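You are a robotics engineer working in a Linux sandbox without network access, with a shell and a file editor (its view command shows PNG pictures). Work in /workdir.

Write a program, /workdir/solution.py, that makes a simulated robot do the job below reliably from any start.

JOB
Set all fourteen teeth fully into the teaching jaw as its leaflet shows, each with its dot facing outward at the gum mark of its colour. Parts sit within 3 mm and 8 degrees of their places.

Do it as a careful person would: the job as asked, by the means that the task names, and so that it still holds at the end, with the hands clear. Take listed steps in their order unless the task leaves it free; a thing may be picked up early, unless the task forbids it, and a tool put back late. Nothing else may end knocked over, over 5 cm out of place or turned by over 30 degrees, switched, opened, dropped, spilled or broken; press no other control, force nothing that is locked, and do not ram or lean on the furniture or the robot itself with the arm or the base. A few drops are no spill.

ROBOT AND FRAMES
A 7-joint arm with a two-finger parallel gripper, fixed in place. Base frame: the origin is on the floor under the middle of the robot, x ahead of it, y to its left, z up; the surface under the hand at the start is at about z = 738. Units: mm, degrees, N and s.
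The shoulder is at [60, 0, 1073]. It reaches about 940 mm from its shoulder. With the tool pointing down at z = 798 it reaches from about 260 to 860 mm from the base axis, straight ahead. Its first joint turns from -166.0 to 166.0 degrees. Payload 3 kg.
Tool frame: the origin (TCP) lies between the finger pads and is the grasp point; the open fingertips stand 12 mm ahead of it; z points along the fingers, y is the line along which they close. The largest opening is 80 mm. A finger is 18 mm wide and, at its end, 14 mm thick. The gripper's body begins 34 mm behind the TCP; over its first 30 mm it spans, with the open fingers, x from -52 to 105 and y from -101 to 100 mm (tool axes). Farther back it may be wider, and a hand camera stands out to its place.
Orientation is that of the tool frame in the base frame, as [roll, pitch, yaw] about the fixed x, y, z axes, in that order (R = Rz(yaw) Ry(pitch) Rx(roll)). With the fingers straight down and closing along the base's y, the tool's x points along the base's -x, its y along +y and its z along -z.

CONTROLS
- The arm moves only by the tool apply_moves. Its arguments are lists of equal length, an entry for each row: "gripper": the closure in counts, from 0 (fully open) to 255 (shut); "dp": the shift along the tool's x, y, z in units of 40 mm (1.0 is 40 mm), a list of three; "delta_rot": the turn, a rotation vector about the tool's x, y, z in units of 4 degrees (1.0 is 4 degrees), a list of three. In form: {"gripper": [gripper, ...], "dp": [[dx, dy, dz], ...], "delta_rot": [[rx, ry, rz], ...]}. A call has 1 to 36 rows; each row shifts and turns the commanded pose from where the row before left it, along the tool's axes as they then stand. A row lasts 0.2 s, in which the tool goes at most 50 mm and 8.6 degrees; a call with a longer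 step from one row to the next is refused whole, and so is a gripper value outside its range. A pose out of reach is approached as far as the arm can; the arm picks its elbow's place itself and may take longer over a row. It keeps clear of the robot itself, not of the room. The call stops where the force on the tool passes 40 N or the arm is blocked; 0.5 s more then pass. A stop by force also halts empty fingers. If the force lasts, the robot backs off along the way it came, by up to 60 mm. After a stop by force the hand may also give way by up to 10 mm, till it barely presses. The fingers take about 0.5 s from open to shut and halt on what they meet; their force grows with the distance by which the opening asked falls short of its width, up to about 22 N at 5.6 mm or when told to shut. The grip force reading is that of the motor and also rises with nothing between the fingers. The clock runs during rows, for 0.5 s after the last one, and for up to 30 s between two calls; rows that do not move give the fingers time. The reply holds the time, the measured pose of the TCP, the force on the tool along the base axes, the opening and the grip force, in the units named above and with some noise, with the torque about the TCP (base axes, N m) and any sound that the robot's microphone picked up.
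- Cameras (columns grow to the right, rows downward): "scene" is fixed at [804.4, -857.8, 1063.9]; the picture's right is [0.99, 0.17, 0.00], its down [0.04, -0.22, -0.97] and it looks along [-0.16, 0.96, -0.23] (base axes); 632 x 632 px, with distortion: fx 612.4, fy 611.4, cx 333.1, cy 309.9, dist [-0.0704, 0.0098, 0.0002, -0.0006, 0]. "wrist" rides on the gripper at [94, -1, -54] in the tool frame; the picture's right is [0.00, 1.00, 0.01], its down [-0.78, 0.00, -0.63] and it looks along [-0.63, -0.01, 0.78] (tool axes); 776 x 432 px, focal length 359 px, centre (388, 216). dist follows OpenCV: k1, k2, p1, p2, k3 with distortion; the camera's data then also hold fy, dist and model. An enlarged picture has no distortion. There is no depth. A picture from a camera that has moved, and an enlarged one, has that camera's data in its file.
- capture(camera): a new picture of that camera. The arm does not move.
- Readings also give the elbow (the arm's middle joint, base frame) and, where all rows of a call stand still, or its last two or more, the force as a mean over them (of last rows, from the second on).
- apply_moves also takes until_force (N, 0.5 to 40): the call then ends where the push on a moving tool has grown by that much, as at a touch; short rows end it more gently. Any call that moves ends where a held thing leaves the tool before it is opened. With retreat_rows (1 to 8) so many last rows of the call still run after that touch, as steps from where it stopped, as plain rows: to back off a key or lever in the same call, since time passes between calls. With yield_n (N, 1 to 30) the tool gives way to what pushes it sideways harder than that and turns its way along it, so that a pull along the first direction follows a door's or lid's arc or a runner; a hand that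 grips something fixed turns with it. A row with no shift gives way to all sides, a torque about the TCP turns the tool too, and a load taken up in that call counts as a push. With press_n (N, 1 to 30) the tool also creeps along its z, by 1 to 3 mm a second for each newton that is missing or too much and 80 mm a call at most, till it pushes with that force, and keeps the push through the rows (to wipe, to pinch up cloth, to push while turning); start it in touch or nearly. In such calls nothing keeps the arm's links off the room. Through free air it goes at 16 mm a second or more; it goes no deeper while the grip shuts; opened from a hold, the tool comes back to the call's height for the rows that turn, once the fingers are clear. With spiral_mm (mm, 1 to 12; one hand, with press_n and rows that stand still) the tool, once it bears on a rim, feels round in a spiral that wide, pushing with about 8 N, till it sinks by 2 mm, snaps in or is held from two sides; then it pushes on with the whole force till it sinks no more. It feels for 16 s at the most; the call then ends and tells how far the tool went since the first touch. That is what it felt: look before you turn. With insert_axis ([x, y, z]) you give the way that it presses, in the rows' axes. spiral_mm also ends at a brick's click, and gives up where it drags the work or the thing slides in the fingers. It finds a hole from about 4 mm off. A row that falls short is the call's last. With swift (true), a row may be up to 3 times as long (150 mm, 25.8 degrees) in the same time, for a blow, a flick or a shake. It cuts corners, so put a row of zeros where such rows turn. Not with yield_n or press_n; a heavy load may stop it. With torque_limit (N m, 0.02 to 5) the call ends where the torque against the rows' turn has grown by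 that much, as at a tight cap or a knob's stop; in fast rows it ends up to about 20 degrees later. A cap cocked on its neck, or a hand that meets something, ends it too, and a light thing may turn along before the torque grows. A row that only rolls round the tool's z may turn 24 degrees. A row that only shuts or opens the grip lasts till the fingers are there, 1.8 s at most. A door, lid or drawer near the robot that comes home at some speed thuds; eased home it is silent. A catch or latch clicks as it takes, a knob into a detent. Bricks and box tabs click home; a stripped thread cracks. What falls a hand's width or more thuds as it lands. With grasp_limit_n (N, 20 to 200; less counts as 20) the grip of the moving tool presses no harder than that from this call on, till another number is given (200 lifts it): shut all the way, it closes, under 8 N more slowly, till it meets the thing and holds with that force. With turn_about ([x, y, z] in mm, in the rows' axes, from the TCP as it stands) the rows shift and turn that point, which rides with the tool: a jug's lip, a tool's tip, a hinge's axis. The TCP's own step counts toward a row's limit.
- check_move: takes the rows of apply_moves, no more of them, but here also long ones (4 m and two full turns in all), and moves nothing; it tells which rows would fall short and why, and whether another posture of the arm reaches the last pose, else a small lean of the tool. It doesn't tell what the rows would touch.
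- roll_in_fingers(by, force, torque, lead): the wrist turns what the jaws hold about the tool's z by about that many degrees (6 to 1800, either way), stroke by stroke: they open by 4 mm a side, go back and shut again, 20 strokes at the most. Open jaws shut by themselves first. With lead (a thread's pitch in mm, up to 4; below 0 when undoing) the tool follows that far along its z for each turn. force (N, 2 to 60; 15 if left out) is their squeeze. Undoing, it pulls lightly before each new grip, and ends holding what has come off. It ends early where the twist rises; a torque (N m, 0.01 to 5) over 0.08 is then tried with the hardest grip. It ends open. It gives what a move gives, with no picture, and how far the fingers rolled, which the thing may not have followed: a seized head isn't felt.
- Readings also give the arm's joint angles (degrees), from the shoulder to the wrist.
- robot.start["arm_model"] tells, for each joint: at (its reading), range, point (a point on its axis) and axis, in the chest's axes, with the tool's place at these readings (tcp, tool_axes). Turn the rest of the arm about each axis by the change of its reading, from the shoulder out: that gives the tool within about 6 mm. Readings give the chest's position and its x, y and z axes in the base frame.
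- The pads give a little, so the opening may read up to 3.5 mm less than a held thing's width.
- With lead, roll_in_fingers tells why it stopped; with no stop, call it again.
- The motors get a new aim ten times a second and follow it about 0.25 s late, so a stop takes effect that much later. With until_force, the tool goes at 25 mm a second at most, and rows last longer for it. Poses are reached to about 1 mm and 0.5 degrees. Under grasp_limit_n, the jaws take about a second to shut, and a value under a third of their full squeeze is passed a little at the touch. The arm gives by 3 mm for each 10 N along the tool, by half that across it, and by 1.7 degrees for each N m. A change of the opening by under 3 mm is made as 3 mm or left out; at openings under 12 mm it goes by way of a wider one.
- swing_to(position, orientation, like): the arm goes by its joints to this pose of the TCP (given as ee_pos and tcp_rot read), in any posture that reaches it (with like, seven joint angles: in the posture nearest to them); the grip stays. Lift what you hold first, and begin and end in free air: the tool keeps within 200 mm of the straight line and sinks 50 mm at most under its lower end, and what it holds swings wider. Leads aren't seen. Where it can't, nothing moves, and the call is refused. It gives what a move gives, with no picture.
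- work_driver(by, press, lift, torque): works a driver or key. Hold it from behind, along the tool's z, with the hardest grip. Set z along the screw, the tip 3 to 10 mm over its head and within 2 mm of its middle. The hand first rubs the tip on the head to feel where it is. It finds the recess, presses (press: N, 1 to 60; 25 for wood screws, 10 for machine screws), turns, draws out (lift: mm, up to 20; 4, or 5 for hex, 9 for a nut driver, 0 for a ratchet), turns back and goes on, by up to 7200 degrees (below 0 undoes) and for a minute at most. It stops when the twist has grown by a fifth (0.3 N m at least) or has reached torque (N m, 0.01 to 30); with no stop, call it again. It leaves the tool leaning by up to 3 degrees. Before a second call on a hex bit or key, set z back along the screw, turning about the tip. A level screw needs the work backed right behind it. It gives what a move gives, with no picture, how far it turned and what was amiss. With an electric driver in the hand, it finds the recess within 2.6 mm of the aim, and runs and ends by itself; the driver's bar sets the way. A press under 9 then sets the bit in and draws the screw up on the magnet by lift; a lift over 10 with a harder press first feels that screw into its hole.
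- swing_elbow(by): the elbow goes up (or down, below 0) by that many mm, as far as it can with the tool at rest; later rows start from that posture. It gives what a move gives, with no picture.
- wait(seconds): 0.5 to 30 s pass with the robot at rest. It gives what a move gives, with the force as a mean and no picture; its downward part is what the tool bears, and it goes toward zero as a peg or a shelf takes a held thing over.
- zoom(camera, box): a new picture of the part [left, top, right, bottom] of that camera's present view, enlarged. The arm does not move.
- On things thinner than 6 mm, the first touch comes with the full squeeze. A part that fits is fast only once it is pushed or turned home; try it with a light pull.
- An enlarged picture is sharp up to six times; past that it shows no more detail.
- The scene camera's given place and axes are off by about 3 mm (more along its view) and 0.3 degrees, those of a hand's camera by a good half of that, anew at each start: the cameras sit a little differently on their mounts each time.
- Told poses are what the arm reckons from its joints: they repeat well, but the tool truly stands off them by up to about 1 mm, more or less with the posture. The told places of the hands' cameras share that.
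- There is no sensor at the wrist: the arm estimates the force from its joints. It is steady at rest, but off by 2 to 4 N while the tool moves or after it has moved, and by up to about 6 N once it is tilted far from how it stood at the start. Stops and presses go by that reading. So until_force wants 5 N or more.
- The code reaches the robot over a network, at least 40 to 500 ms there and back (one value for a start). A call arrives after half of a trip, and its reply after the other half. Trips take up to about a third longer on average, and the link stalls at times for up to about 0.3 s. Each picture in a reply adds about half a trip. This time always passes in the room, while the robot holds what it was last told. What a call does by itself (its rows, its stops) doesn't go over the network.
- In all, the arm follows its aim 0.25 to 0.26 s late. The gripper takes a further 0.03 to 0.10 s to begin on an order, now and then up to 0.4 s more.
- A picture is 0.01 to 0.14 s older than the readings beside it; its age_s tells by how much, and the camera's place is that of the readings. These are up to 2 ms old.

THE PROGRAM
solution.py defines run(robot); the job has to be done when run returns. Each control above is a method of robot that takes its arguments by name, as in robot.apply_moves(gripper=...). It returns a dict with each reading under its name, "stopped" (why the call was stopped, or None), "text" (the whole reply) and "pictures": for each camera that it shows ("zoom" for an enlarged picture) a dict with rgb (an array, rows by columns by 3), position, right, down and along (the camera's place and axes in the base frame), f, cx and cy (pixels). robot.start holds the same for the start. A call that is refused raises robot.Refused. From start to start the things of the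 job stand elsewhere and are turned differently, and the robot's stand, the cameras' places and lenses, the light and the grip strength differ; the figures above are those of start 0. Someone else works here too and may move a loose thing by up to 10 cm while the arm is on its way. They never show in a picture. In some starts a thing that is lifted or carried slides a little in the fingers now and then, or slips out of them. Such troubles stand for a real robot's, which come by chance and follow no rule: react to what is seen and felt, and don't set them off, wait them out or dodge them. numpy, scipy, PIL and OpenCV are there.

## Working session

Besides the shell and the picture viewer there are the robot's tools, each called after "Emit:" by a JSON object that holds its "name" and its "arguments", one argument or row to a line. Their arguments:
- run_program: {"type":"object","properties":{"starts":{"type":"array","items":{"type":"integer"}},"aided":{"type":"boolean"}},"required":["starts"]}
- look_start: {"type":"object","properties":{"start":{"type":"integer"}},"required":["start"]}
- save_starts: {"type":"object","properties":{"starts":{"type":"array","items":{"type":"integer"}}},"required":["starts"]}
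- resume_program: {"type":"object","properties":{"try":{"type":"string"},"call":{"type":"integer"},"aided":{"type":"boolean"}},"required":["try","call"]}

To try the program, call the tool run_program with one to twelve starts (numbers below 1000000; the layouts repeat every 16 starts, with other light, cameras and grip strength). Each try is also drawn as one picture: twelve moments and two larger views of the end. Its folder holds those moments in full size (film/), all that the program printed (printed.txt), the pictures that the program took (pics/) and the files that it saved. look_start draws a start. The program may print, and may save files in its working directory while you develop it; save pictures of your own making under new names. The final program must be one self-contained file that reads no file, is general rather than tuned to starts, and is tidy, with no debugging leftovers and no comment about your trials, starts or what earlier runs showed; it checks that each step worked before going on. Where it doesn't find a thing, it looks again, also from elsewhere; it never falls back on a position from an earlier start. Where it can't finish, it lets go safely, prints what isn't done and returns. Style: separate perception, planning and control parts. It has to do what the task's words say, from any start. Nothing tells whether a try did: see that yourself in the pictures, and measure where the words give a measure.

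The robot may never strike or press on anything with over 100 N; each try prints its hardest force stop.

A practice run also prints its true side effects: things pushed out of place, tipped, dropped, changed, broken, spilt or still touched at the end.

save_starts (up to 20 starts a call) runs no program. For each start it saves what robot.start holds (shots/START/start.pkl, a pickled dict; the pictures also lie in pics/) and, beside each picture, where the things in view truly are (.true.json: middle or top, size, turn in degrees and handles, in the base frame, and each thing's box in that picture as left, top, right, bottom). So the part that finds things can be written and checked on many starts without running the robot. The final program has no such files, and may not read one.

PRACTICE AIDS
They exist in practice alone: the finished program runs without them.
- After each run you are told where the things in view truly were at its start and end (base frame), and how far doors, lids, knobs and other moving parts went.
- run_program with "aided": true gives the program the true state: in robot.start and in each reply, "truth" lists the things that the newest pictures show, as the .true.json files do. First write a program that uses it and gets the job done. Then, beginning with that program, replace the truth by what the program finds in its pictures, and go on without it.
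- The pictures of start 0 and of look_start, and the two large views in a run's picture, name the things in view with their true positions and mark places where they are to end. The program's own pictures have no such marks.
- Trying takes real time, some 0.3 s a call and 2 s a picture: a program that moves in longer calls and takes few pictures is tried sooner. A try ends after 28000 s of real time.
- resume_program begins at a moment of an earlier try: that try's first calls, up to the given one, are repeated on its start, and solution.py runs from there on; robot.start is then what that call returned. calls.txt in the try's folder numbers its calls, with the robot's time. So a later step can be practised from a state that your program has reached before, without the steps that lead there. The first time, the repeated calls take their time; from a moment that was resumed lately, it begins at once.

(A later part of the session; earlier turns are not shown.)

Emit:
{"name": "run_program", "arguments": {
  "starts": [17,19,1029,1049,1042,1009,1036,1002,1007,1012,1005,1015],
  "aided": true
}}

```text
start 17: the program ran to its end; ended at 838 s after 517 calls; force stops 0; side effects: none; picture: runs/015_start17/film.png
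truly, at the start (base frame, mm): teaching jaw middle [550.0, 336.0, 754.0], turned -45.0 degrees; small incisor tooth middle [320.0, 380.0, 761.0], turned -20.0 degrees; small incisor tooth middle [877.0, 257.0, 761.0], turned 54.0 degrees; large incisor tooth middle [603.0, 146.0, 762.0], turned -175.0 degrees; large incisor tooth middle [288.0, 432.0, 762.0], turned 92.0 degrees; canine tooth middle [310.0, 546.0, 769.0], turned 100.0 degrees; canine tooth middle [783.0, 247.0, 769.0], turned 67.0 degrees; small premolar tooth middle [705.0, 118.0, 760.0], turned 107.0 degrees; small premolar tooth middle [825.0, 221.0, 766.0], turned -106.0 degrees; large premolar tooth middle [288.0, 687.0, 760.0], turned -108.0 degrees; large premolar tooth middle [427.0, 505.0, 766.0], turned 172.0 degrees; large molar tooth middle [252.0, 649.0, 759.0], turned 111.0 degrees; large molar tooth middle [797.0, 298.0, 759.0], turned 135.0 degrees; small molar tooth middle [699.0, 276.0, 764.0], turned 144.0 degrees; small molar tooth middle [164.0, 512.0, 758.0], turned -142.0 degrees; tooth rack middle [363.0, 537.0, 747.0], turned -23.0 degrees
truly, at the end (base frame, mm): teaching jaw middle [550.0, 336.0, 754.0], turned -45.0 degrees; small incisor tooth middle [497.0, 296.0, 779.0], turned -57.0 degrees; small incisor tooth middle [509.0, 283.0, 779.0], turned -35.0 degrees; large incisor tooth middle [526.0, 277.0, 779.0], turned -11.0 degrees; large incisor tooth middle [490.0, 313.0, 779.0], turned -78.0 degrees; canine tooth middle [547.0, 276.0, 781.0], turned 3.0 degrees; canine tooth middle [489.0, 334.0, 781.0], turned -96.0 degrees; small premolar tooth middle [568.0, 280.0, 778.0], turned 16.0 degrees; small premolar tooth middle [494.0, 355.0, 778.0], turned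 -107.0 degrees; large premolar tooth middle [590.0, 288.0, 777.0], turned 24.0 degrees; large premolar tooth middle [502.0, 377.0, 777.0], turned -116.0 degrees; large molar tooth middle [516.0, 403.0, 777.0], turned -122.0 degrees; large molar tooth middle [616.0, 301.0, 777.0], turned 30.0 degrees; small molar tooth middle [643.0, 320.0, 776.0], turned 38.0 degrees; small molar tooth middle [536.0, 430.0, 776.0], turned -129.0 degrees; tooth rack middle [766.0, 200.0, 747.0], turned -33.0 degrees
#357 Setback: a large molar has slipped out of the fingers.
#517 All fourteen teeth are home.
calls 517 pics 127 real 878 robot 807

start 19: the program ran to its end; ended at 1303 s after 735 calls; force stops 0; side effects: none; picture: runs/015_start19/film.png
truly, at the start (base frame, mm): teaching jaw middle [475.0, 362.0, 751.0], turned -37.0 degrees; small incisor tooth middle [314.0, 648.0, 758.0], turned 28.0 degrees; small incisor tooth middle [324.0, 530.0, 765.0], turned -40.0 degrees; large incisor tooth middle [570.0, 232.0, 765.0], turned -7.0 degrees; large incisor tooth middle [702.0, 145.0, 765.0], turned -86.0 degrees; canine tooth middle [309.0, 452.0, 767.0], turned -64.0 degrees; canine tooth middle [689.0, 307.0, 761.0], turned 16.0 degrees; small premolar tooth middle [608.0, 58.0, 757.0], turned -56.0 degrees; small premolar tooth middle [281.0, 592.0, 764.0], turned 4.0 degrees; large premolar tooth middle [313.0, 399.0, 743.0], turned -107.0 degrees; large premolar tooth middle [822.0, 41.0, 757.0], turned -45.0 degrees; large molar tooth middle [231.0, 400.0, 756.0], turned 104.0 degrees; large molar tooth middle [826.0, 114.0, 756.0], turned 57.0 degrees; small molar tooth middle [703.0, 56.0, 761.0], turned -147.0 degrees; small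 molar tooth middle [122.0, 534.0, 755.0], turned -167.0 degrees
truly, at the end (base frame, mm): teaching jaw middle [475.0, 363.0, 751.0], turned -37.0 degrees; small incisor tooth middle [438.0, 297.0, 778.0], turned -22.0 degrees; small incisor tooth middle [422.0, 309.0, 778.0], turned -48.0 degrees; large incisor tooth middle [458.0, 293.0, 778.0], turned -2.0 degrees; large incisor tooth middle [412.0, 327.0, 778.0], turned -73.0 degrees; canine tooth middle [408.0, 350.0, 781.0], turned -87.0 degrees; canine tooth middle [481.0, 295.0, 781.0], turned 12.0 degrees; small premolar tooth middle [505.0, 303.0, 777.0], turned 24.0 degrees; small premolar tooth middle [409.0, 375.0, 777.0], turned -98.0 degrees; large premolar tooth middle [415.0, 400.0, 776.0], turned -106.0 degrees; large premolar tooth middle [527.0, 316.0, 776.0], turned 32.0 degrees; large molar tooth middle [553.0, 335.0, 775.0], turned 40.0 degrees; large molar tooth middle [426.0, 431.0, 775.0], turned -112.0 degrees; small molar tooth middle [581.0, 360.0, 775.0], turned 47.0 degrees; small molar tooth middle [443.0, 464.0, 775.0], turned -121.0 degrees; tooth rack middle [264.0, 535.0, 742.0], turned -57.0 degrees
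#270 Setback: a small premolar has slipped out of the fingers.
#471 Setback: a large molar has slipped out of the fingers.
#555 Setback: a large molar has slipped out of the fingers.
#591 Setback: a large molar has slipped out of the fingers.
#735 All fourteen teeth are home.
calls 735 pics 171 real 1257 robot 1139

start 1029: the program ran to its end; ended at 1039 s after 643 calls; force stops 0; side effects: none; picture: runs/015_start1029/film.png
truly, at the start (base frame, mm): teaching jaw middle [394.0, 523.0, 764.0], turned -48.0 degrees; small incisor tooth middle [96.0, 738.0, 776.0], turned -164.0 degrees; small incisor tooth middle [496.0, 226.0, 770.0], turned 122.0 degrees; large incisor tooth middle [711.0, 247.0, 771.0], turned -79.0 degrees; large incisor tooth middle [163.0, 756.0, 776.0], turned -133.0 degrees; canine tooth middle [325.0, 654.0, 773.0], turned -152.0 degrees; canine tooth middle [576.0, 452.0, 773.0], turned -7.0 degrees; small premolar tooth middle [469.0, 285.0, 769.0], turned -167.0 degrees; small premolar tooth middle [365.0, 698.0, 769.0], turned -13.0 degrees; large premolar tooth middle [113.0, 586.0, 769.0], turned 107.0 degrees; large premolar tooth middle [713.0, 321.0, 769.0], turned 90.0 degrees; large molar tooth middle [239.0, 832.0, 768.0], turned -132.0 degrees; large molar tooth middle [598.0, 401.0, 768.0], turned 29.0 degrees; small molar tooth middle [611.0, 140.0, 767.0], turned 136.0 degrees; small molar tooth middle [46.0, 730.0, 767.0], turned -6.0 degrees; tooth rack middle [556.0, 317.0, 756.0], turned 131.0 degrees
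truly, at the end (base frame, mm): teaching jaw middle [394.0, 523.0, 764.0], turned -48.0 degrees; small incisor tooth middle [340.0, 486.0, 787.0], turned -61.0 degrees; small incisor tooth middle [351.0, 473.0, 787.0], turned -37.0 degrees; large incisor tooth middle [368.0, 466.0, 788.0], turned -14.0 degrees; large incisor tooth middle [334.0, 503.0, 788.0], turned -83.0 degrees; canine tooth middle [335.0, 523.0, 790.0], turned -100.0 degrees; canine tooth middle [388.0, 464.0, 790.0], turned 2.0 degrees; small premolar tooth middle [409.0, 467.0, 787.0], turned 12.0 degrees; small premolar tooth middle [340.0, 544.0, 787.0], turned -110.0 degrees; large premolar tooth middle [350.0, 565.0, 786.0], turned -118.0 degrees; large premolar tooth middle [431.0, 474.0, 786.0], turned 20.0 degrees; large molar tooth middle [456.0, 485.0, 785.0], turned 28.0 degrees; large molar tooth middle [364.0, 589.0, 785.0], turned -125.0 degrees; small molar tooth middle [484.0, 502.0, 784.0], turned 35.0 degrees; small molar tooth middle [384.0, 615.0, 784.0], turned -132.0 degrees; tooth rack middle [556.0, 317.0, 756.0], turned 131.0 degrees
#643 All fourteen teeth are home.
calls 643 pics 165 real 1067 robot 955

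start 1049: the program ran to its end; ended at 928 s after 570 calls; force stops 0; side effects: none; picture: runs/015_start1049/film.png
truly, at the start (base frame, mm): teaching jaw middle [554.0, 239.0, 757.0], turned -48.0 degrees; small incisor tooth middle [331.0, 595.0, 764.0], turned 94.0 degrees; small incisor tooth middle [763.0, 97.0, 764.0], turned -78.0 degrees; large incisor tooth middle [666.0, 60.0, 771.0], turned 94.0 degrees; large incisor tooth middle [487.0, 451.0, 765.0], turned 114.0 degrees; canine tooth middle [270.0, 488.0, 773.0], turned -147.0 degrees; canine tooth middle [751.0, 18.0, 773.0], turned -90.0 degrees; small premolar tooth middle [821.0, 72.0, 763.0], turned -23.0 degrees; small premolar tooth middle [427.0, 534.0, 763.0], turned 23.0 degrees; large premolar tooth middle [195.0, 434.0, 762.0], turned -95.0 degrees; large premolar tooth middle [692.0, -124.0, 762.0], turned 128.0 degrees; large molar tooth middle [298.0, 306.0, 761.0], turned -101.0 degrees; large molar tooth middle [635.0, -34.0, 761.0], turned -71.0 degrees; small molar tooth middle [745.0, 141.0, 761.0], turned -137.0 degrees; small molar tooth middle [411.0, 368.0, 767.0], turned 144.0 degrees; tooth rack middle [367.0, 435.0, 748.0], turned -46.0 degrees
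truly, at the end (base frame, mm): teaching jaw middle [554.0, 239.0, 757.0], turned -48.0 degrees; small incisor tooth middle [494.0, 197.0, 783.0], turned -61.0 degrees; small incisor tooth middle [507.0, 183.0, 783.0], turned -35.0 degrees; large incisor tooth middle [525.0, 175.0, 784.0], turned -13.0 degrees; large incisor tooth middle [488.0, 217.0, 784.0], turned -82.0 degrees; canine tooth middle [488.0, 239.0, 786.0], turned -97.0 degrees; canine tooth middle [548.0, 173.0, 786.0], turned 2.0 degrees; small premolar tooth middle [494.0, 263.0, 783.0], turned -110.0 degrees; small premolar tooth middle [572.0, 176.0, 783.0], turned 14.0 degrees; large premolar tooth middle [504.0, 286.0, 782.0], turned -117.0 degrees; large premolar tooth middle [596.0, 184.0, 782.0], turned 21.0 degrees; large molar tooth middle [520.0, 314.0, 781.0], turned -124.0 degrees; large molar tooth middle [625.0, 197.0, 781.0], turned 29.0 degrees; small molar tooth middle [656.0, 217.0, 780.0], turned 36.0 degrees; small molar tooth middle [543.0, 342.0, 780.0], turned -131.0 degrees; tooth rack middle [367.0, 435.0, 748.0], turned -46.0 degrees
#192 Setback: a large incisor has slipped out of the fingers.
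#570 All fourteen teeth are home.
calls 570 pics 137 real 980 robot 888

start 1042: the program ran to its end; ended at 856 s after 546 calls; force stops 0; side effects: none; picture: runs/015_start1042/film.png
truly, at the start (base frame, mm): teaching jaw middle [294.0, 471.0, 763.0], turned -6.0 degrees; small incisor tooth middle [64.0, 644.0, 770.0], turned -13.0 degrees; small incisor tooth middle [703.0, 379.0, 770.0], turned 65.0 degrees; large incisor tooth middle [550.0, 587.0, 770.0], turned 136.0 degrees; large incisor tooth middle [-39.0, 452.0, 755.0], turned 7.0 degrees; canine tooth middle [34.0, 382.0, 772.0], turned 149.0 degrees; canine tooth middle [449.0, 450.0, 772.0], turned 164.0 degrees; small premolar tooth middle [545.0, 324.0, 769.0], turned 3.0 degrees; small premolar tooth middle [12.0, 642.0, 769.0], turned 45.0 degrees; large premolar tooth middle [27.0, 432.0, 768.0], turned -153.0 degrees; large premolar tooth middle [425.0, 363.0, 768.0], turned -62.0 degrees; large molar tooth middle [-102.0, 399.0, 767.0], turned -84.0 degrees; large molar tooth middle [601.0, 398.0, 767.0], turned 81.0 degrees; small molar tooth middle [452.0, 561.0, 767.0], turned -166.0 degrees; small molar tooth middle [83.0, 400.0, 767.0], turned 69.0 degrees; tooth rack middle [25.0, 535.0, 755.0], turned -7.0 degrees
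truly, at the end (base frame, mm): teaching jaw middle [294.0, 471.0, 763.0], turned -6.0 degrees; small incisor tooth middle [277.0, 404.0, 788.0], turned -17.0 degrees; small incisor tooth middle [295.0, 402.0, 788.0], turned 7.0 degrees; large incisor tooth middle [313.0, 408.0, 788.0], turned 28.0 degrees; large incisor tooth middle [260.0, 414.0, 788.0], turned -42.0 degrees; canine tooth middle [247.0, 430.0, 790.0], turned -55.0 degrees; canine tooth middle [331.0, 421.0, 790.0], turned 44.0 degrees; small premolar tooth middle [345.0, 438.0, 787.0], turned 55.0 degrees; small premolar tooth middle [237.0, 450.0, 787.0], turned -68.0 degrees; large premolar tooth middle [229.0, 473.0, 786.0], turned -75.0 degrees; large premolar tooth middle [357.0, 459.0, 786.0], turned 63.0 degrees; large molar tooth middle [223.0, 502.0, 786.0], turned -81.0 degrees; large molar tooth middle [369.0, 486.0, 786.0], turned 70.0 degrees; small molar tooth middle [379.0, 520.0, 785.0], turned 78.0 degrees; small molar tooth middle [221.0, 537.0, 785.0], turned -89.0 degrees; tooth rack middle [25.0, 535.0, 755.0], turned -7.0 degrees
#546 All fourteen teeth are home.
calls 546 pics 131 real 893 robot 811

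start 1009: the program ran to its end; ended at 934 s after 495 calls; force stops 0; side effects: none; picture: runs/015_start1009/film.png
truly, at the start (base frame, mm): teaching jaw middle [550.0, 336.0, 754.0], turned -45.0 degrees; small incisor tooth middle [320.0, 380.0, 761.0], turned -20.0 degrees; small incisor tooth middle [877.0, 257.0, 761.0], turned 54.0 degrees; large incisor tooth middle [603.0, 146.0, 762.0], turned -175.0 degrees; large incisor tooth middle [288.0, 432.0, 762.0], turned 92.0 degrees; canine tooth middle [310.0, 546.0, 769.0], turned 100.0 degrees; canine tooth middle [783.0, 247.0, 769.0], turned 67.0 degrees; small premolar tooth middle [705.0, 118.0, 760.0], turned 107.0 degrees; small premolar tooth middle [825.0, 221.0, 766.0], turned -106.0 degrees; large premolar tooth middle [288.0, 687.0, 760.0], turned -108.0 degrees; large premolar tooth middle [427.0, 505.0, 766.0], turned 172.0 degrees; large molar tooth middle [252.0, 649.0, 759.0], turned 111.0 degrees; large molar tooth middle [797.0, 298.0, 759.0], turned 135.0 degrees; small molar tooth middle [699.0, 276.0, 764.0], turned 144.0 degrees; small molar tooth middle [164.0, 512.0, 758.0], turned -142.0 degrees; tooth rack middle [363.0, 537.0, 747.0], turned -23.0 degrees
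truly, at the end (base frame, mm): teaching jaw middle [550.0, 336.0, 754.0], turned -45.0 degrees; small incisor tooth middle [497.0, 296.0, 779.0], turned -56.0 degrees; small incisor tooth middle [509.0, 283.0, 779.0], turned -33.0 degrees; large incisor tooth middle [526.0, 277.0, 779.0], turned -11.0 degrees; large incisor tooth middle [490.0, 313.0, 779.0], turned -80.0 degrees; canine tooth middle [547.0, 276.0, 781.0], turned 3.0 degrees; canine tooth middle [490.0, 334.0, 781.0], turned -97.0 degrees; small premolar tooth middle [568.0, 280.0, 778.0], turned 17.0 degrees; small premolar tooth middle [494.0, 355.0, 778.0], turned -108.0 degrees; large premolar tooth middle [590.0, 288.0, 777.0], turned 24.0 degrees; large premolar tooth middle [502.0, 377.0, 777.0], turned -115.0 degrees; large molar tooth middle [616.0, 301.0, 777.0], turned 30.0 degrees; large molar tooth middle [516.0, 402.0, 777.0], turned -122.0 degrees; small molar tooth middle [643.0, 320.0, 776.0], turned 39.0 degrees; small molar tooth middle [535.0, 430.0, 776.0], turned -129.0 degrees; tooth rack middle [766.0, 200.0, 747.0], turned -33.0 degrees
#495 All fourteen teeth are home.
calls 495 pics 119 real 958 robot 880

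start 1036: the program ran to its end; ended at 861 s after 531 calls; force stops 0; side effects: none; picture: runs/015_start1036/film.png
truly, at the start (base frame, mm): teaching jaw middle [444.0, 302.0, 748.0], turned -46.0 degrees; small incisor tooth middle [155.0, 407.0, 756.0], turned 67.0 degrees; small incisor tooth middle [802.0, 63.0, 756.0], turned -80.0 degrees; large incisor tooth middle [723.0, 261.0, 756.0], turned 167.0 degrees; large incisor tooth middle [382.0, 518.0, 756.0], turned -138.0 degrees; canine tooth middle [61.0, 476.0, 758.0], turned 108.0 degrees; canine tooth middle [679.0, -32.0, 758.0], turned 77.0 degrees; small premolar tooth middle [619.0, -6.0, 755.0], turned 163.0 degrees; small premolar tooth middle [199.0, 372.0, 755.0], turned 115.0 degrees; large premolar tooth middle [256.0, 646.0, 754.0], turned -121.0 degrees; large premolar tooth middle [540.0, 78.0, 754.0], turned -72.0 degrees; large molar tooth middle [322.0, 603.0, 753.0], turned -35.0 degrees; large molar tooth middle [498.0, 129.0, 753.0], turned -16.0 degrees; small molar tooth middle [675.0, 327.0, 752.0], turned 60.0 degrees; small molar tooth middle [182.0, 601.0, 752.0], turned 137.0 degrees; tooth rack middle [268.0, 499.0, 740.0], turned 137.0 degrees
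truly, at the end (base frame, mm): teaching jaw middle [444.0, 302.0, 748.0], turned -46.0 degrees; small incisor tooth middle [387.0, 259.0, 774.0], turned -59.0 degrees; small incisor tooth middle [400.0, 246.0, 774.0], turned -37.0 degrees; large incisor tooth middle [418.0, 238.0, 775.0], turned -8.0 degrees; large incisor tooth middle [380.0, 278.0, 775.0], turned -78.0 degrees; canine tooth middle [380.0, 300.0, 777.0], turned -97.0 degrees; canine tooth middle [440.0, 237.0, 777.0], turned 5.0 degrees; small premolar tooth middle [385.0, 323.0, 774.0], turned -108.0 degrees; small premolar tooth middle [464.0, 242.0, 774.0], turned 16.0 degrees; large premolar tooth middle [394.0, 346.0, 773.0], turned -114.0 degrees; large premolar tooth middle [487.0, 250.0, 773.0], turned 23.0 degrees; large molar tooth middle [408.0, 373.0, 772.0], turned -122.0 degrees; large molar tooth middle [514.0, 264.0, 772.0], turned 31.0 degrees; small molar tooth middle [544.0, 284.0, 771.0], turned 38.0 degrees; small molar tooth middle [430.0, 402.0, 771.0], turned -129.0 degrees; tooth rack middle [268.0, 499.0, 740.0], turned 137.0 degrees
#221 Setback: a canine has slipped out of the fingers.
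#531 All fourteen teeth are home.
calls 531 pics 129 real 906 robot 824

start 1002: the program ran to its end; ended at 1653 s after 942 calls; force stops 0; side effects: none; picture: runs/015_start1002/film.png
truly, at the start (base frame, mm): teaching jaw middle [594.0, 179.0, 765.0], turned -53.0 degrees; small incisor tooth middle [415.0, 326.0, 773.0], turned -153.0 degrees; small incisor tooth middle [841.0, 46.0, 773.0], turned -177.0 degrees; large incisor tooth middle [941.0, -65.0, 756.0], turned -115.0 degrees; large incisor tooth middle [490.0, 295.0, 773.0], turned 179.0 degrees; canine tooth middle [321.0, 383.0, 775.0], turned -50.0 degrees; canine tooth middle [827.0, -216.0, 775.0], turned -47.0 degrees; small premolar tooth middle [648.0, -52.0, 772.0], turned -154.0 degrees; small premolar tooth middle [467.0, 382.0, 778.0], turned 90.0 degrees; large premolar tooth middle [516.0, 417.0, 778.0], turned 65.0 degrees; large premolar tooth middle [626.0, -30.0, 757.0], turned 152.0 degrees; large molar tooth middle [319.0, 310.0, 770.0], turned -16.0 degrees; large molar tooth middle [773.0, -196.0, 770.0], turned -35.0 degrees; small molar tooth middle [730.0, 108.0, 770.0], turned -13.0 degrees; small molar tooth middle [366.0, 435.0, 776.0], turned -134.0 degrees
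truly, at the end (base frame, mm): teaching jaw middle [594.0, 179.0, 765.0], turned -53.0 degrees; small incisor tooth middle [529.0, 143.0, 792.0], turned -63.0 degrees; small incisor tooth middle [541.0, 127.0, 792.0], turned -40.0 degrees; large incisor tooth middle [737.0, -139.0, 756.0], turned -158.0 degrees; large incisor tooth middle [525.0, 163.0, 793.0], turned -88.0 degrees; canine tooth middle [527.0, 185.0, 795.0], turned -104.0 degrees; canine tooth middle [582.0, 113.0, 795.0], turned -2.0 degrees; small premolar tooth middle [536.0, 208.0, 791.0], turned -113.0 degrees; small premolar tooth middle [606.0, 115.0, 791.0], turned 8.0 degrees; large premolar tooth middle [630.0, 120.0, 791.0], turned 16.0 degrees; large premolar tooth middle [649.0, -51.0, 758.0], turned -102.0 degrees; large molar tooth middle [319.0, 310.0, 770.0], turned -16.0 degrees; large molar tooth middle [773.0, -196.0, 770.0], turned -35.0 degrees; small molar tooth middle [730.0, 108.0, 769.0], turned -16.0 degrees; small molar tooth middle [366.0, 435.0, 776.0], turned -134.0 degrees; tooth rack middle [784.0, -25.0, 757.0], turned -39.0 degrees
#168 Setback: the fingers did not close on the large incisor.
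#219 Setback: a large incisor has been moved.
#249 Setback: a large incisor has been moved.
#278 Setback: a large incisor has been moved.
#309 Setback: a large incisor has been moved.
#341 Setback: a large incisor has been moved.
#373 Setback: a large incisor has been moved.
#403 Setback: a large incisor has been moved.
#434 Setback: a large incisor has been moved.
#466 Setback: a large incisor has been moved.
#498 Setback: a large incisor has been moved.
#530 Setback: a large incisor has been moved.
#562 Setback: a large incisor has been moved.
#594 Setback: a large incisor has been moved.
#626 Setback: a large incisor has been moved.
#656 Setback: a large incisor has been moved.
#687 Setback: a large incisor has been moved.
#717 Setback: a large incisor has been moved.
#875 Setback: the arm stopped in row 22: the arm was blocked; the commanded pose is now the measured one.
#878 Setback: the arm stopped in row 3: the arm was blocked (forearm on something outside); the commanded pose is n
#881 Setback: the arm stopped in row 3: the arm was blocked (forearm on something outside); the commanded pose is n
#884 Setback: the arm stopped in row 3: the arm was blocked (forearm on something outside); the commanded pose is n
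#887 Setback: the arm stopped in row 3: the arm was blocked (forearm on something outside); the commanded pose is n
#890 Setback: the arm stopped in row 3: the arm was blocked (forearm on something outside); the commanded pose is n
#893 Setback: the arm stopped in row 3: the arm was blocked (forearm on something outside); the commanded pose is n
#896 Setback: the arm stopped in row 3: the arm was blocked (forearm on something outside); the commanded pose is n
#899 Setback: the arm stopped in row 3: the arm was blocked (forearm on something outside); the commanded pose is n
#902 Setback: the arm stopped in row 3: the arm was blocked (forearm on something outside); the commanded pose is n
#905 Setback: the arm stopped in row 3: the arm was blocked (forearm on something outside); the commanded pose is n
#942 Not done; not in the jaw: large incisor, large premolar, large molar, large molar, small molar, small molar.
calls 942 pics 231 real 1556 robot 1316

start 1007: the program ran to its end; ended at 1013 s after 640 calls; force stops 0; side effects: none; picture: runs/015_start1007/film.png
truly, at the start (base frame, mm): teaching jaw middle [554.0, 229.0, 752.0], turned -44.0 degrees; small incisor tooth middle [433.0, 384.0, 765.0], turned -97.0 degrees; small incisor tooth middle [758.0, -169.0, 759.0], turned 179.0 degrees; large incisor tooth middle [857.0, 30.0, 760.0], turned 60.0 degrees; large incisor tooth middle [291.0, 298.0, 760.0], turned 112.0 degrees; canine tooth middle [395.0, 505.0, 762.0], turned 38.0 degrees; canine tooth middle [805.0, 98.0, 762.0], turned -7.0 degrees; small premolar tooth middle [721.0, 179.0, 758.0], turned -162.0 degrees; small premolar tooth middle [383.0, 175.0, 758.0], turned 9.0 degrees; large premolar tooth middle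 [466.0, 331.0, 753.0], turned 63.0 degrees; large premolar tooth middle [740.0, -120.0, 758.0], turned 82.0 degrees; large molar tooth middle [437.0, 462.0, 757.0], turned -24.0 degrees; large molar tooth middle [570.0, -8.0, 757.0], turned -102.0 degrees; small molar tooth middle [732.0, -28.0, 762.0], turned 110.0 degrees; small molar tooth middle [282.0, 437.0, 762.0], turned -6.0 degrees; tooth rack middle [716.0, 32.0, 744.0], turned -35.0 degrees
truly, at the end (base frame, mm): teaching jaw middle [554.0, 229.0, 752.0], turned -44.0 degrees; small incisor tooth middle [499.0, 184.0, 778.0], turned -57.0 degrees; small incisor tooth middle [512.0, 172.0, 778.0], turned -32.0 degrees; large incisor tooth middle [531.0, 165.0, 778.0], turned -10.0 degrees; large incisor tooth middle [491.0, 203.0, 778.0], turned -78.0 degrees; canine tooth middle [491.0, 225.0, 780.0], turned -95.0 degrees; canine tooth middle [553.0, 165.0, 780.0], turned 6.0 degrees; small premolar tooth middle [575.0, 170.0, 777.0], turned 17.0 degrees; small premolar tooth middle [495.0, 247.0, 777.0], turned -105.0 degrees; large premolar tooth middle [598.0, 179.0, 776.0], turned 25.0 degrees; large premolar tooth middle [503.0, 270.0, 776.0], turned -112.0 degrees; large molar tooth middle [624.0, 194.0, 775.0], turned 33.0 degrees; large molar tooth middle [516.0, 298.0, 775.0], turned -122.0 degrees; small molar tooth middle [653.0, 215.0, 775.0], turned 39.0 degrees; small molar tooth middle [536.0, 327.0, 775.0], turned -126.0 degrees; tooth rack middle [716.0, 32.0, 744.0], turned -35.0 degrees
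#295 Setback: a large premolar has slipped out of the fingers.
#511 Setback: a small molar has slipped out of the fingers.
#640 All fourteen teeth are home.
calls 640 pics 153 real 1051 robot 956

start 1012: the program ran to its end; ended at 874 s after 467 calls; force stops 0; side effects: none; picture: runs/015_start1012/film.png
truly, at the start (base frame, mm): teaching jaw middle [526.0, 317.0, 765.0], turned -32.0 degrees; small incisor tooth middle [199.0, 590.0, 773.0], turned 179.0 degrees; small incisor tooth middle [235.0, 555.0, 779.0], turned 165.0 degrees; large incisor tooth middle [224.0, 514.0, 779.0], turned 78.0 degrees; large incisor tooth middle [662.0, 109.0, 779.0], turned -93.0 degrees; canine tooth middle [631.0, 133.0, 781.0], turned 79.0 degrees; canine tooth middle [438.0, 499.0, 781.0], turned -39.0 degrees; small premolar tooth middle [592.0, 105.0, 772.0], turned 6.0 degrees; small premolar tooth middle [240.0, 422.0, 772.0], turned -121.0 degrees; large premolar tooth middle [325.0, 361.0, 771.0], turned 0.0 degrees; large premolar tooth middle [713.0, 254.0, 771.0], turned 3.0 degrees; large molar tooth middle [172.0, 525.0, 770.0], turned -164.0 degrees; large molar tooth middle [687.0, -2.0, 770.0], turned 27.0 degrees; small molar tooth middle [399.0, 521.0, 776.0], turned -140.0 degrees; small molar tooth middle [761.0, 14.0, 776.0], turned -166.0 degrees; tooth rack middle [329.0, 506.0, 757.0], turned 143.0 degrees
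truly, at the end (base frame, mm): teaching jaw middle [526.0, 317.0, 765.0], turned -32.0 degrees; small incisor tooth middle [496.0, 251.0, 792.0], turned -19.0 degrees; small incisor tooth middle [480.0, 261.0, 792.0], turned -44.0 degrees; large incisor tooth middle [469.0, 278.0, 792.0], turned -67.0 degrees; large incisor tooth middle [516.0, 248.0, 792.0], turned 2.0 degrees; canine tooth middle [538.0, 253.0, 794.0], turned 18.0 degrees; canine tooth middle [463.0, 299.0, 794.0], turned -83.0 degrees; small premolar tooth middle [560.0, 262.0, 791.0], turned 29.0 degrees; small premolar tooth middle [463.0, 323.0, 791.0], turned -94.0 degrees; large premolar tooth middle [466.0, 347.0, 790.0], turned -100.0 degrees; large premolar tooth middle [580.0, 276.0, 790.0], turned 37.0 degrees; large molar tooth middle [474.0, 378.0, 789.0], turned -108.0 degrees; large molar tooth middle [604.0, 297.0, 789.0], turned 44.0 degrees; small molar tooth middle [488.0, 411.0, 788.0], turned -116.0 degrees; small molar tooth middle [628.0, 323.0, 788.0], turned 51.0 degrees; tooth rack middle [329.0, 506.0, 757.0], turned 143.0 degrees
#467 All fourteen teeth are home.
calls 467 pics 117 real 877 robot 805

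start 1005: the program ran to its end; ended at 825 s after 499 calls; force stops 0; side effects: none; picture: runs/015_start1005/film.png
truly, at the start (base frame, mm): teaching jaw middle [549.0, 390.0, 754.0], turned -48.0 degrees; small incisor tooth middle [500.0, 564.0, 760.0], turned 18.0 degrees; small incisor tooth middle [583.0, 137.0, 760.0], turned -128.0 degrees; large incisor tooth middle [843.0, 86.0, 761.0], turned -57.0 degrees; large incisor tooth middle [197.0, 569.0, 761.0], turned -42.0 degrees; canine tooth middle [413.0, 501.0, 768.0], turned -43.0 degrees; canine tooth middle [863.0, 134.0, 763.0], turned -39.0 degrees; small premolar tooth middle [583.0, 190.0, 760.0], turned 129.0 degrees; small premolar tooth middle [464.0, 501.0, 760.0], turned -93.0 degrees; large premolar tooth middle [359.0, 570.0, 765.0], turned -61.0 degrees; large premolar tooth middle [756.0, 161.0, 765.0], turned 47.0 degrees; large molar tooth middle [330.0, 381.0, 758.0], turned 83.0 degrees; large molar tooth middle [645.0, 267.0, 758.0], turned 39.0 degrees; small molar tooth middle [773.0, 307.0, 758.0], turned -157.0 degrees; small molar tooth middle [294.0, 601.0, 763.0], turned -47.0 degrees; tooth rack middle [344.0, 570.0, 746.0], turned -31.0 degrees
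truly, at the end (base frame, mm): teaching jaw middle [549.0, 390.0, 754.0], turned -48.0 degrees; small incisor tooth middle [495.0, 352.0, 778.0], turned -59.0 degrees; small incisor tooth middle [507.0, 340.0, 778.0], turned -36.0 degrees; large incisor tooth middle [523.0, 333.0, 778.0], turned -13.0 degrees; large incisor tooth middle [490.0, 370.0, 778.0], turned -84.0 degrees; canine tooth middle [490.0, 390.0, 780.0], turned -96.0 degrees; canine tooth middle [543.0, 331.0, 780.0], turned 1.0 degrees; small premolar tooth middle [565.0, 334.0, 777.0], turned 15.0 degrees; small premolar tooth middle [495.0, 410.0, 777.0], turned -109.0 degrees; large premolar tooth middle [504.0, 431.0, 776.0], turned -116.0 degrees; large premolar tooth middle [586.0, 341.0, 776.0], turned 22.0 degrees; large molar tooth middle [518.0, 456.0, 775.0], turned -123.0 degrees; large molar tooth middle [612.0, 353.0, 775.0], turned 29.0 degrees; small molar tooth middle [639.0, 371.0, 775.0], turned 36.0 degrees; small molar tooth middle [538.0, 481.0, 775.0], turned -131.0 degrees; tooth rack middle [732.0, 184.0, 746.0], turned -48.0 degrees
#99 Setback: a small incisor has slipped out of the fingers.
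#499 All fourteen teeth are home.
calls 499 pics 127 real 860 robot 771

start 1015: the program ran to its end; ended at 972 s after 537 calls; force stops 0; side effects: none; picture: runs/015_start1015/film.png
truly, at the start (base frame, mm): teaching jaw middle [566.0, 286.0, 748.0], turned -35.0 degrees; small incisor tooth middle [386.0, 562.0, 756.0], turned 126.0 degrees; small incisor tooth middle [811.0, 297.0, 756.0], turned 54.0 degrees; large incisor tooth middle [759.0, 130.0, 762.0], turned -60.0 degrees; large incisor tooth middle [438.0, 542.0, 756.0], turned -29.0 degrees; canine tooth middle [402.0, 357.0, 758.0], turned -85.0 degrees; canine tooth middle [660.0, 84.0, 758.0], turned -121.0 degrees; small premolar tooth middle [824.0, 172.0, 761.0], turned 2.0 degrees; small premolar tooth middle [359.0, 598.0, 755.0], turned -42.0 degrees; large premolar tooth middle [450.0, 485.0, 760.0], turned 141.0 degrees; large premolar tooth middle [610.0, 62.0, 754.0], turned 2.0 degrees; large molar tooth middle [152.0, 448.0, 753.0], turned 48.0 degrees; large molar tooth middle [727.0, -12.0, 753.0], turned 167.0 degrees; small molar tooth middle [931.0, 55.0, 752.0], turned 13.0 degrees; small molar tooth middle [415.0, 425.0, 759.0], turned 178.0 degrees; tooth rack middle [330.0, 484.0, 740.0], turned -30.0 degrees
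truly, at the end (base frame, mm): teaching jaw middle [566.0, 286.0, 748.0], turned -35.0 degrees; small incisor tooth middle [517.0, 232.0, 775.0], turned -48.0 degrees; small incisor tooth middle [532.0, 221.0, 775.0], turned -23.0 degrees; large incisor tooth middle [552.0, 218.0, 775.0], turned 0.0 degrees; large incisor tooth middle [506.0, 250.0, 775.0], turned -70.0 degrees; canine tooth middle [502.0, 272.0, 777.0], turned -86.0 degrees; canine tooth middle [575.0, 221.0, 777.0], turned 16.0 degrees; small premolar tooth middle [597.0, 230.0, 774.0], turned 26.0 degrees; small premolar tooth middle [502.0, 296.0, 774.0], turned -97.0 degrees; large premolar tooth middle [506.0, 321.0, 773.0], turned -104.0 degrees; large premolar tooth middle [619.0, 243.0, 773.0], turned 33.0 degrees; large molar tooth middle [516.0, 351.0, 772.0], turned -112.0 degrees; large molar tooth middle [644.0, 262.0, 772.0], turned 40.0 degrees; small molar tooth middle [670.0, 288.0, 772.0], turned 48.0 degrees; small molar tooth middle [532.0, 385.0, 772.0], turned -118.0 degrees; tooth rack middle [773.0, 138.0, 740.0], turned -33.0 degrees
#537 All fourteen teeth are home.
calls 537 pics 131 real 979 robot 896
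```

```bash
cd /workdir && wc -l src/* && ls runs | tail -15
```

```text
   110 src/p0_geometry.py
   161 src/p1_shapes.py
   123 src/p2_view.py
   149 src/p3_jaw.py
   255 src/p4_toothfit.py
   155 src/p5_table.py
   112 src/p6_world.py
   308 src/p7_room.py
   171 src/p8_plan.py
   546 src/p9_control.py
  2090 total
011_start27
011_start28
011_start30
015_start1002
015_start1005
015_start1007
015_start1009
015_start1012
015_start1015
015_start1029
015_start1036
015_start1042
015_start1049
015_start17
015_start19
```

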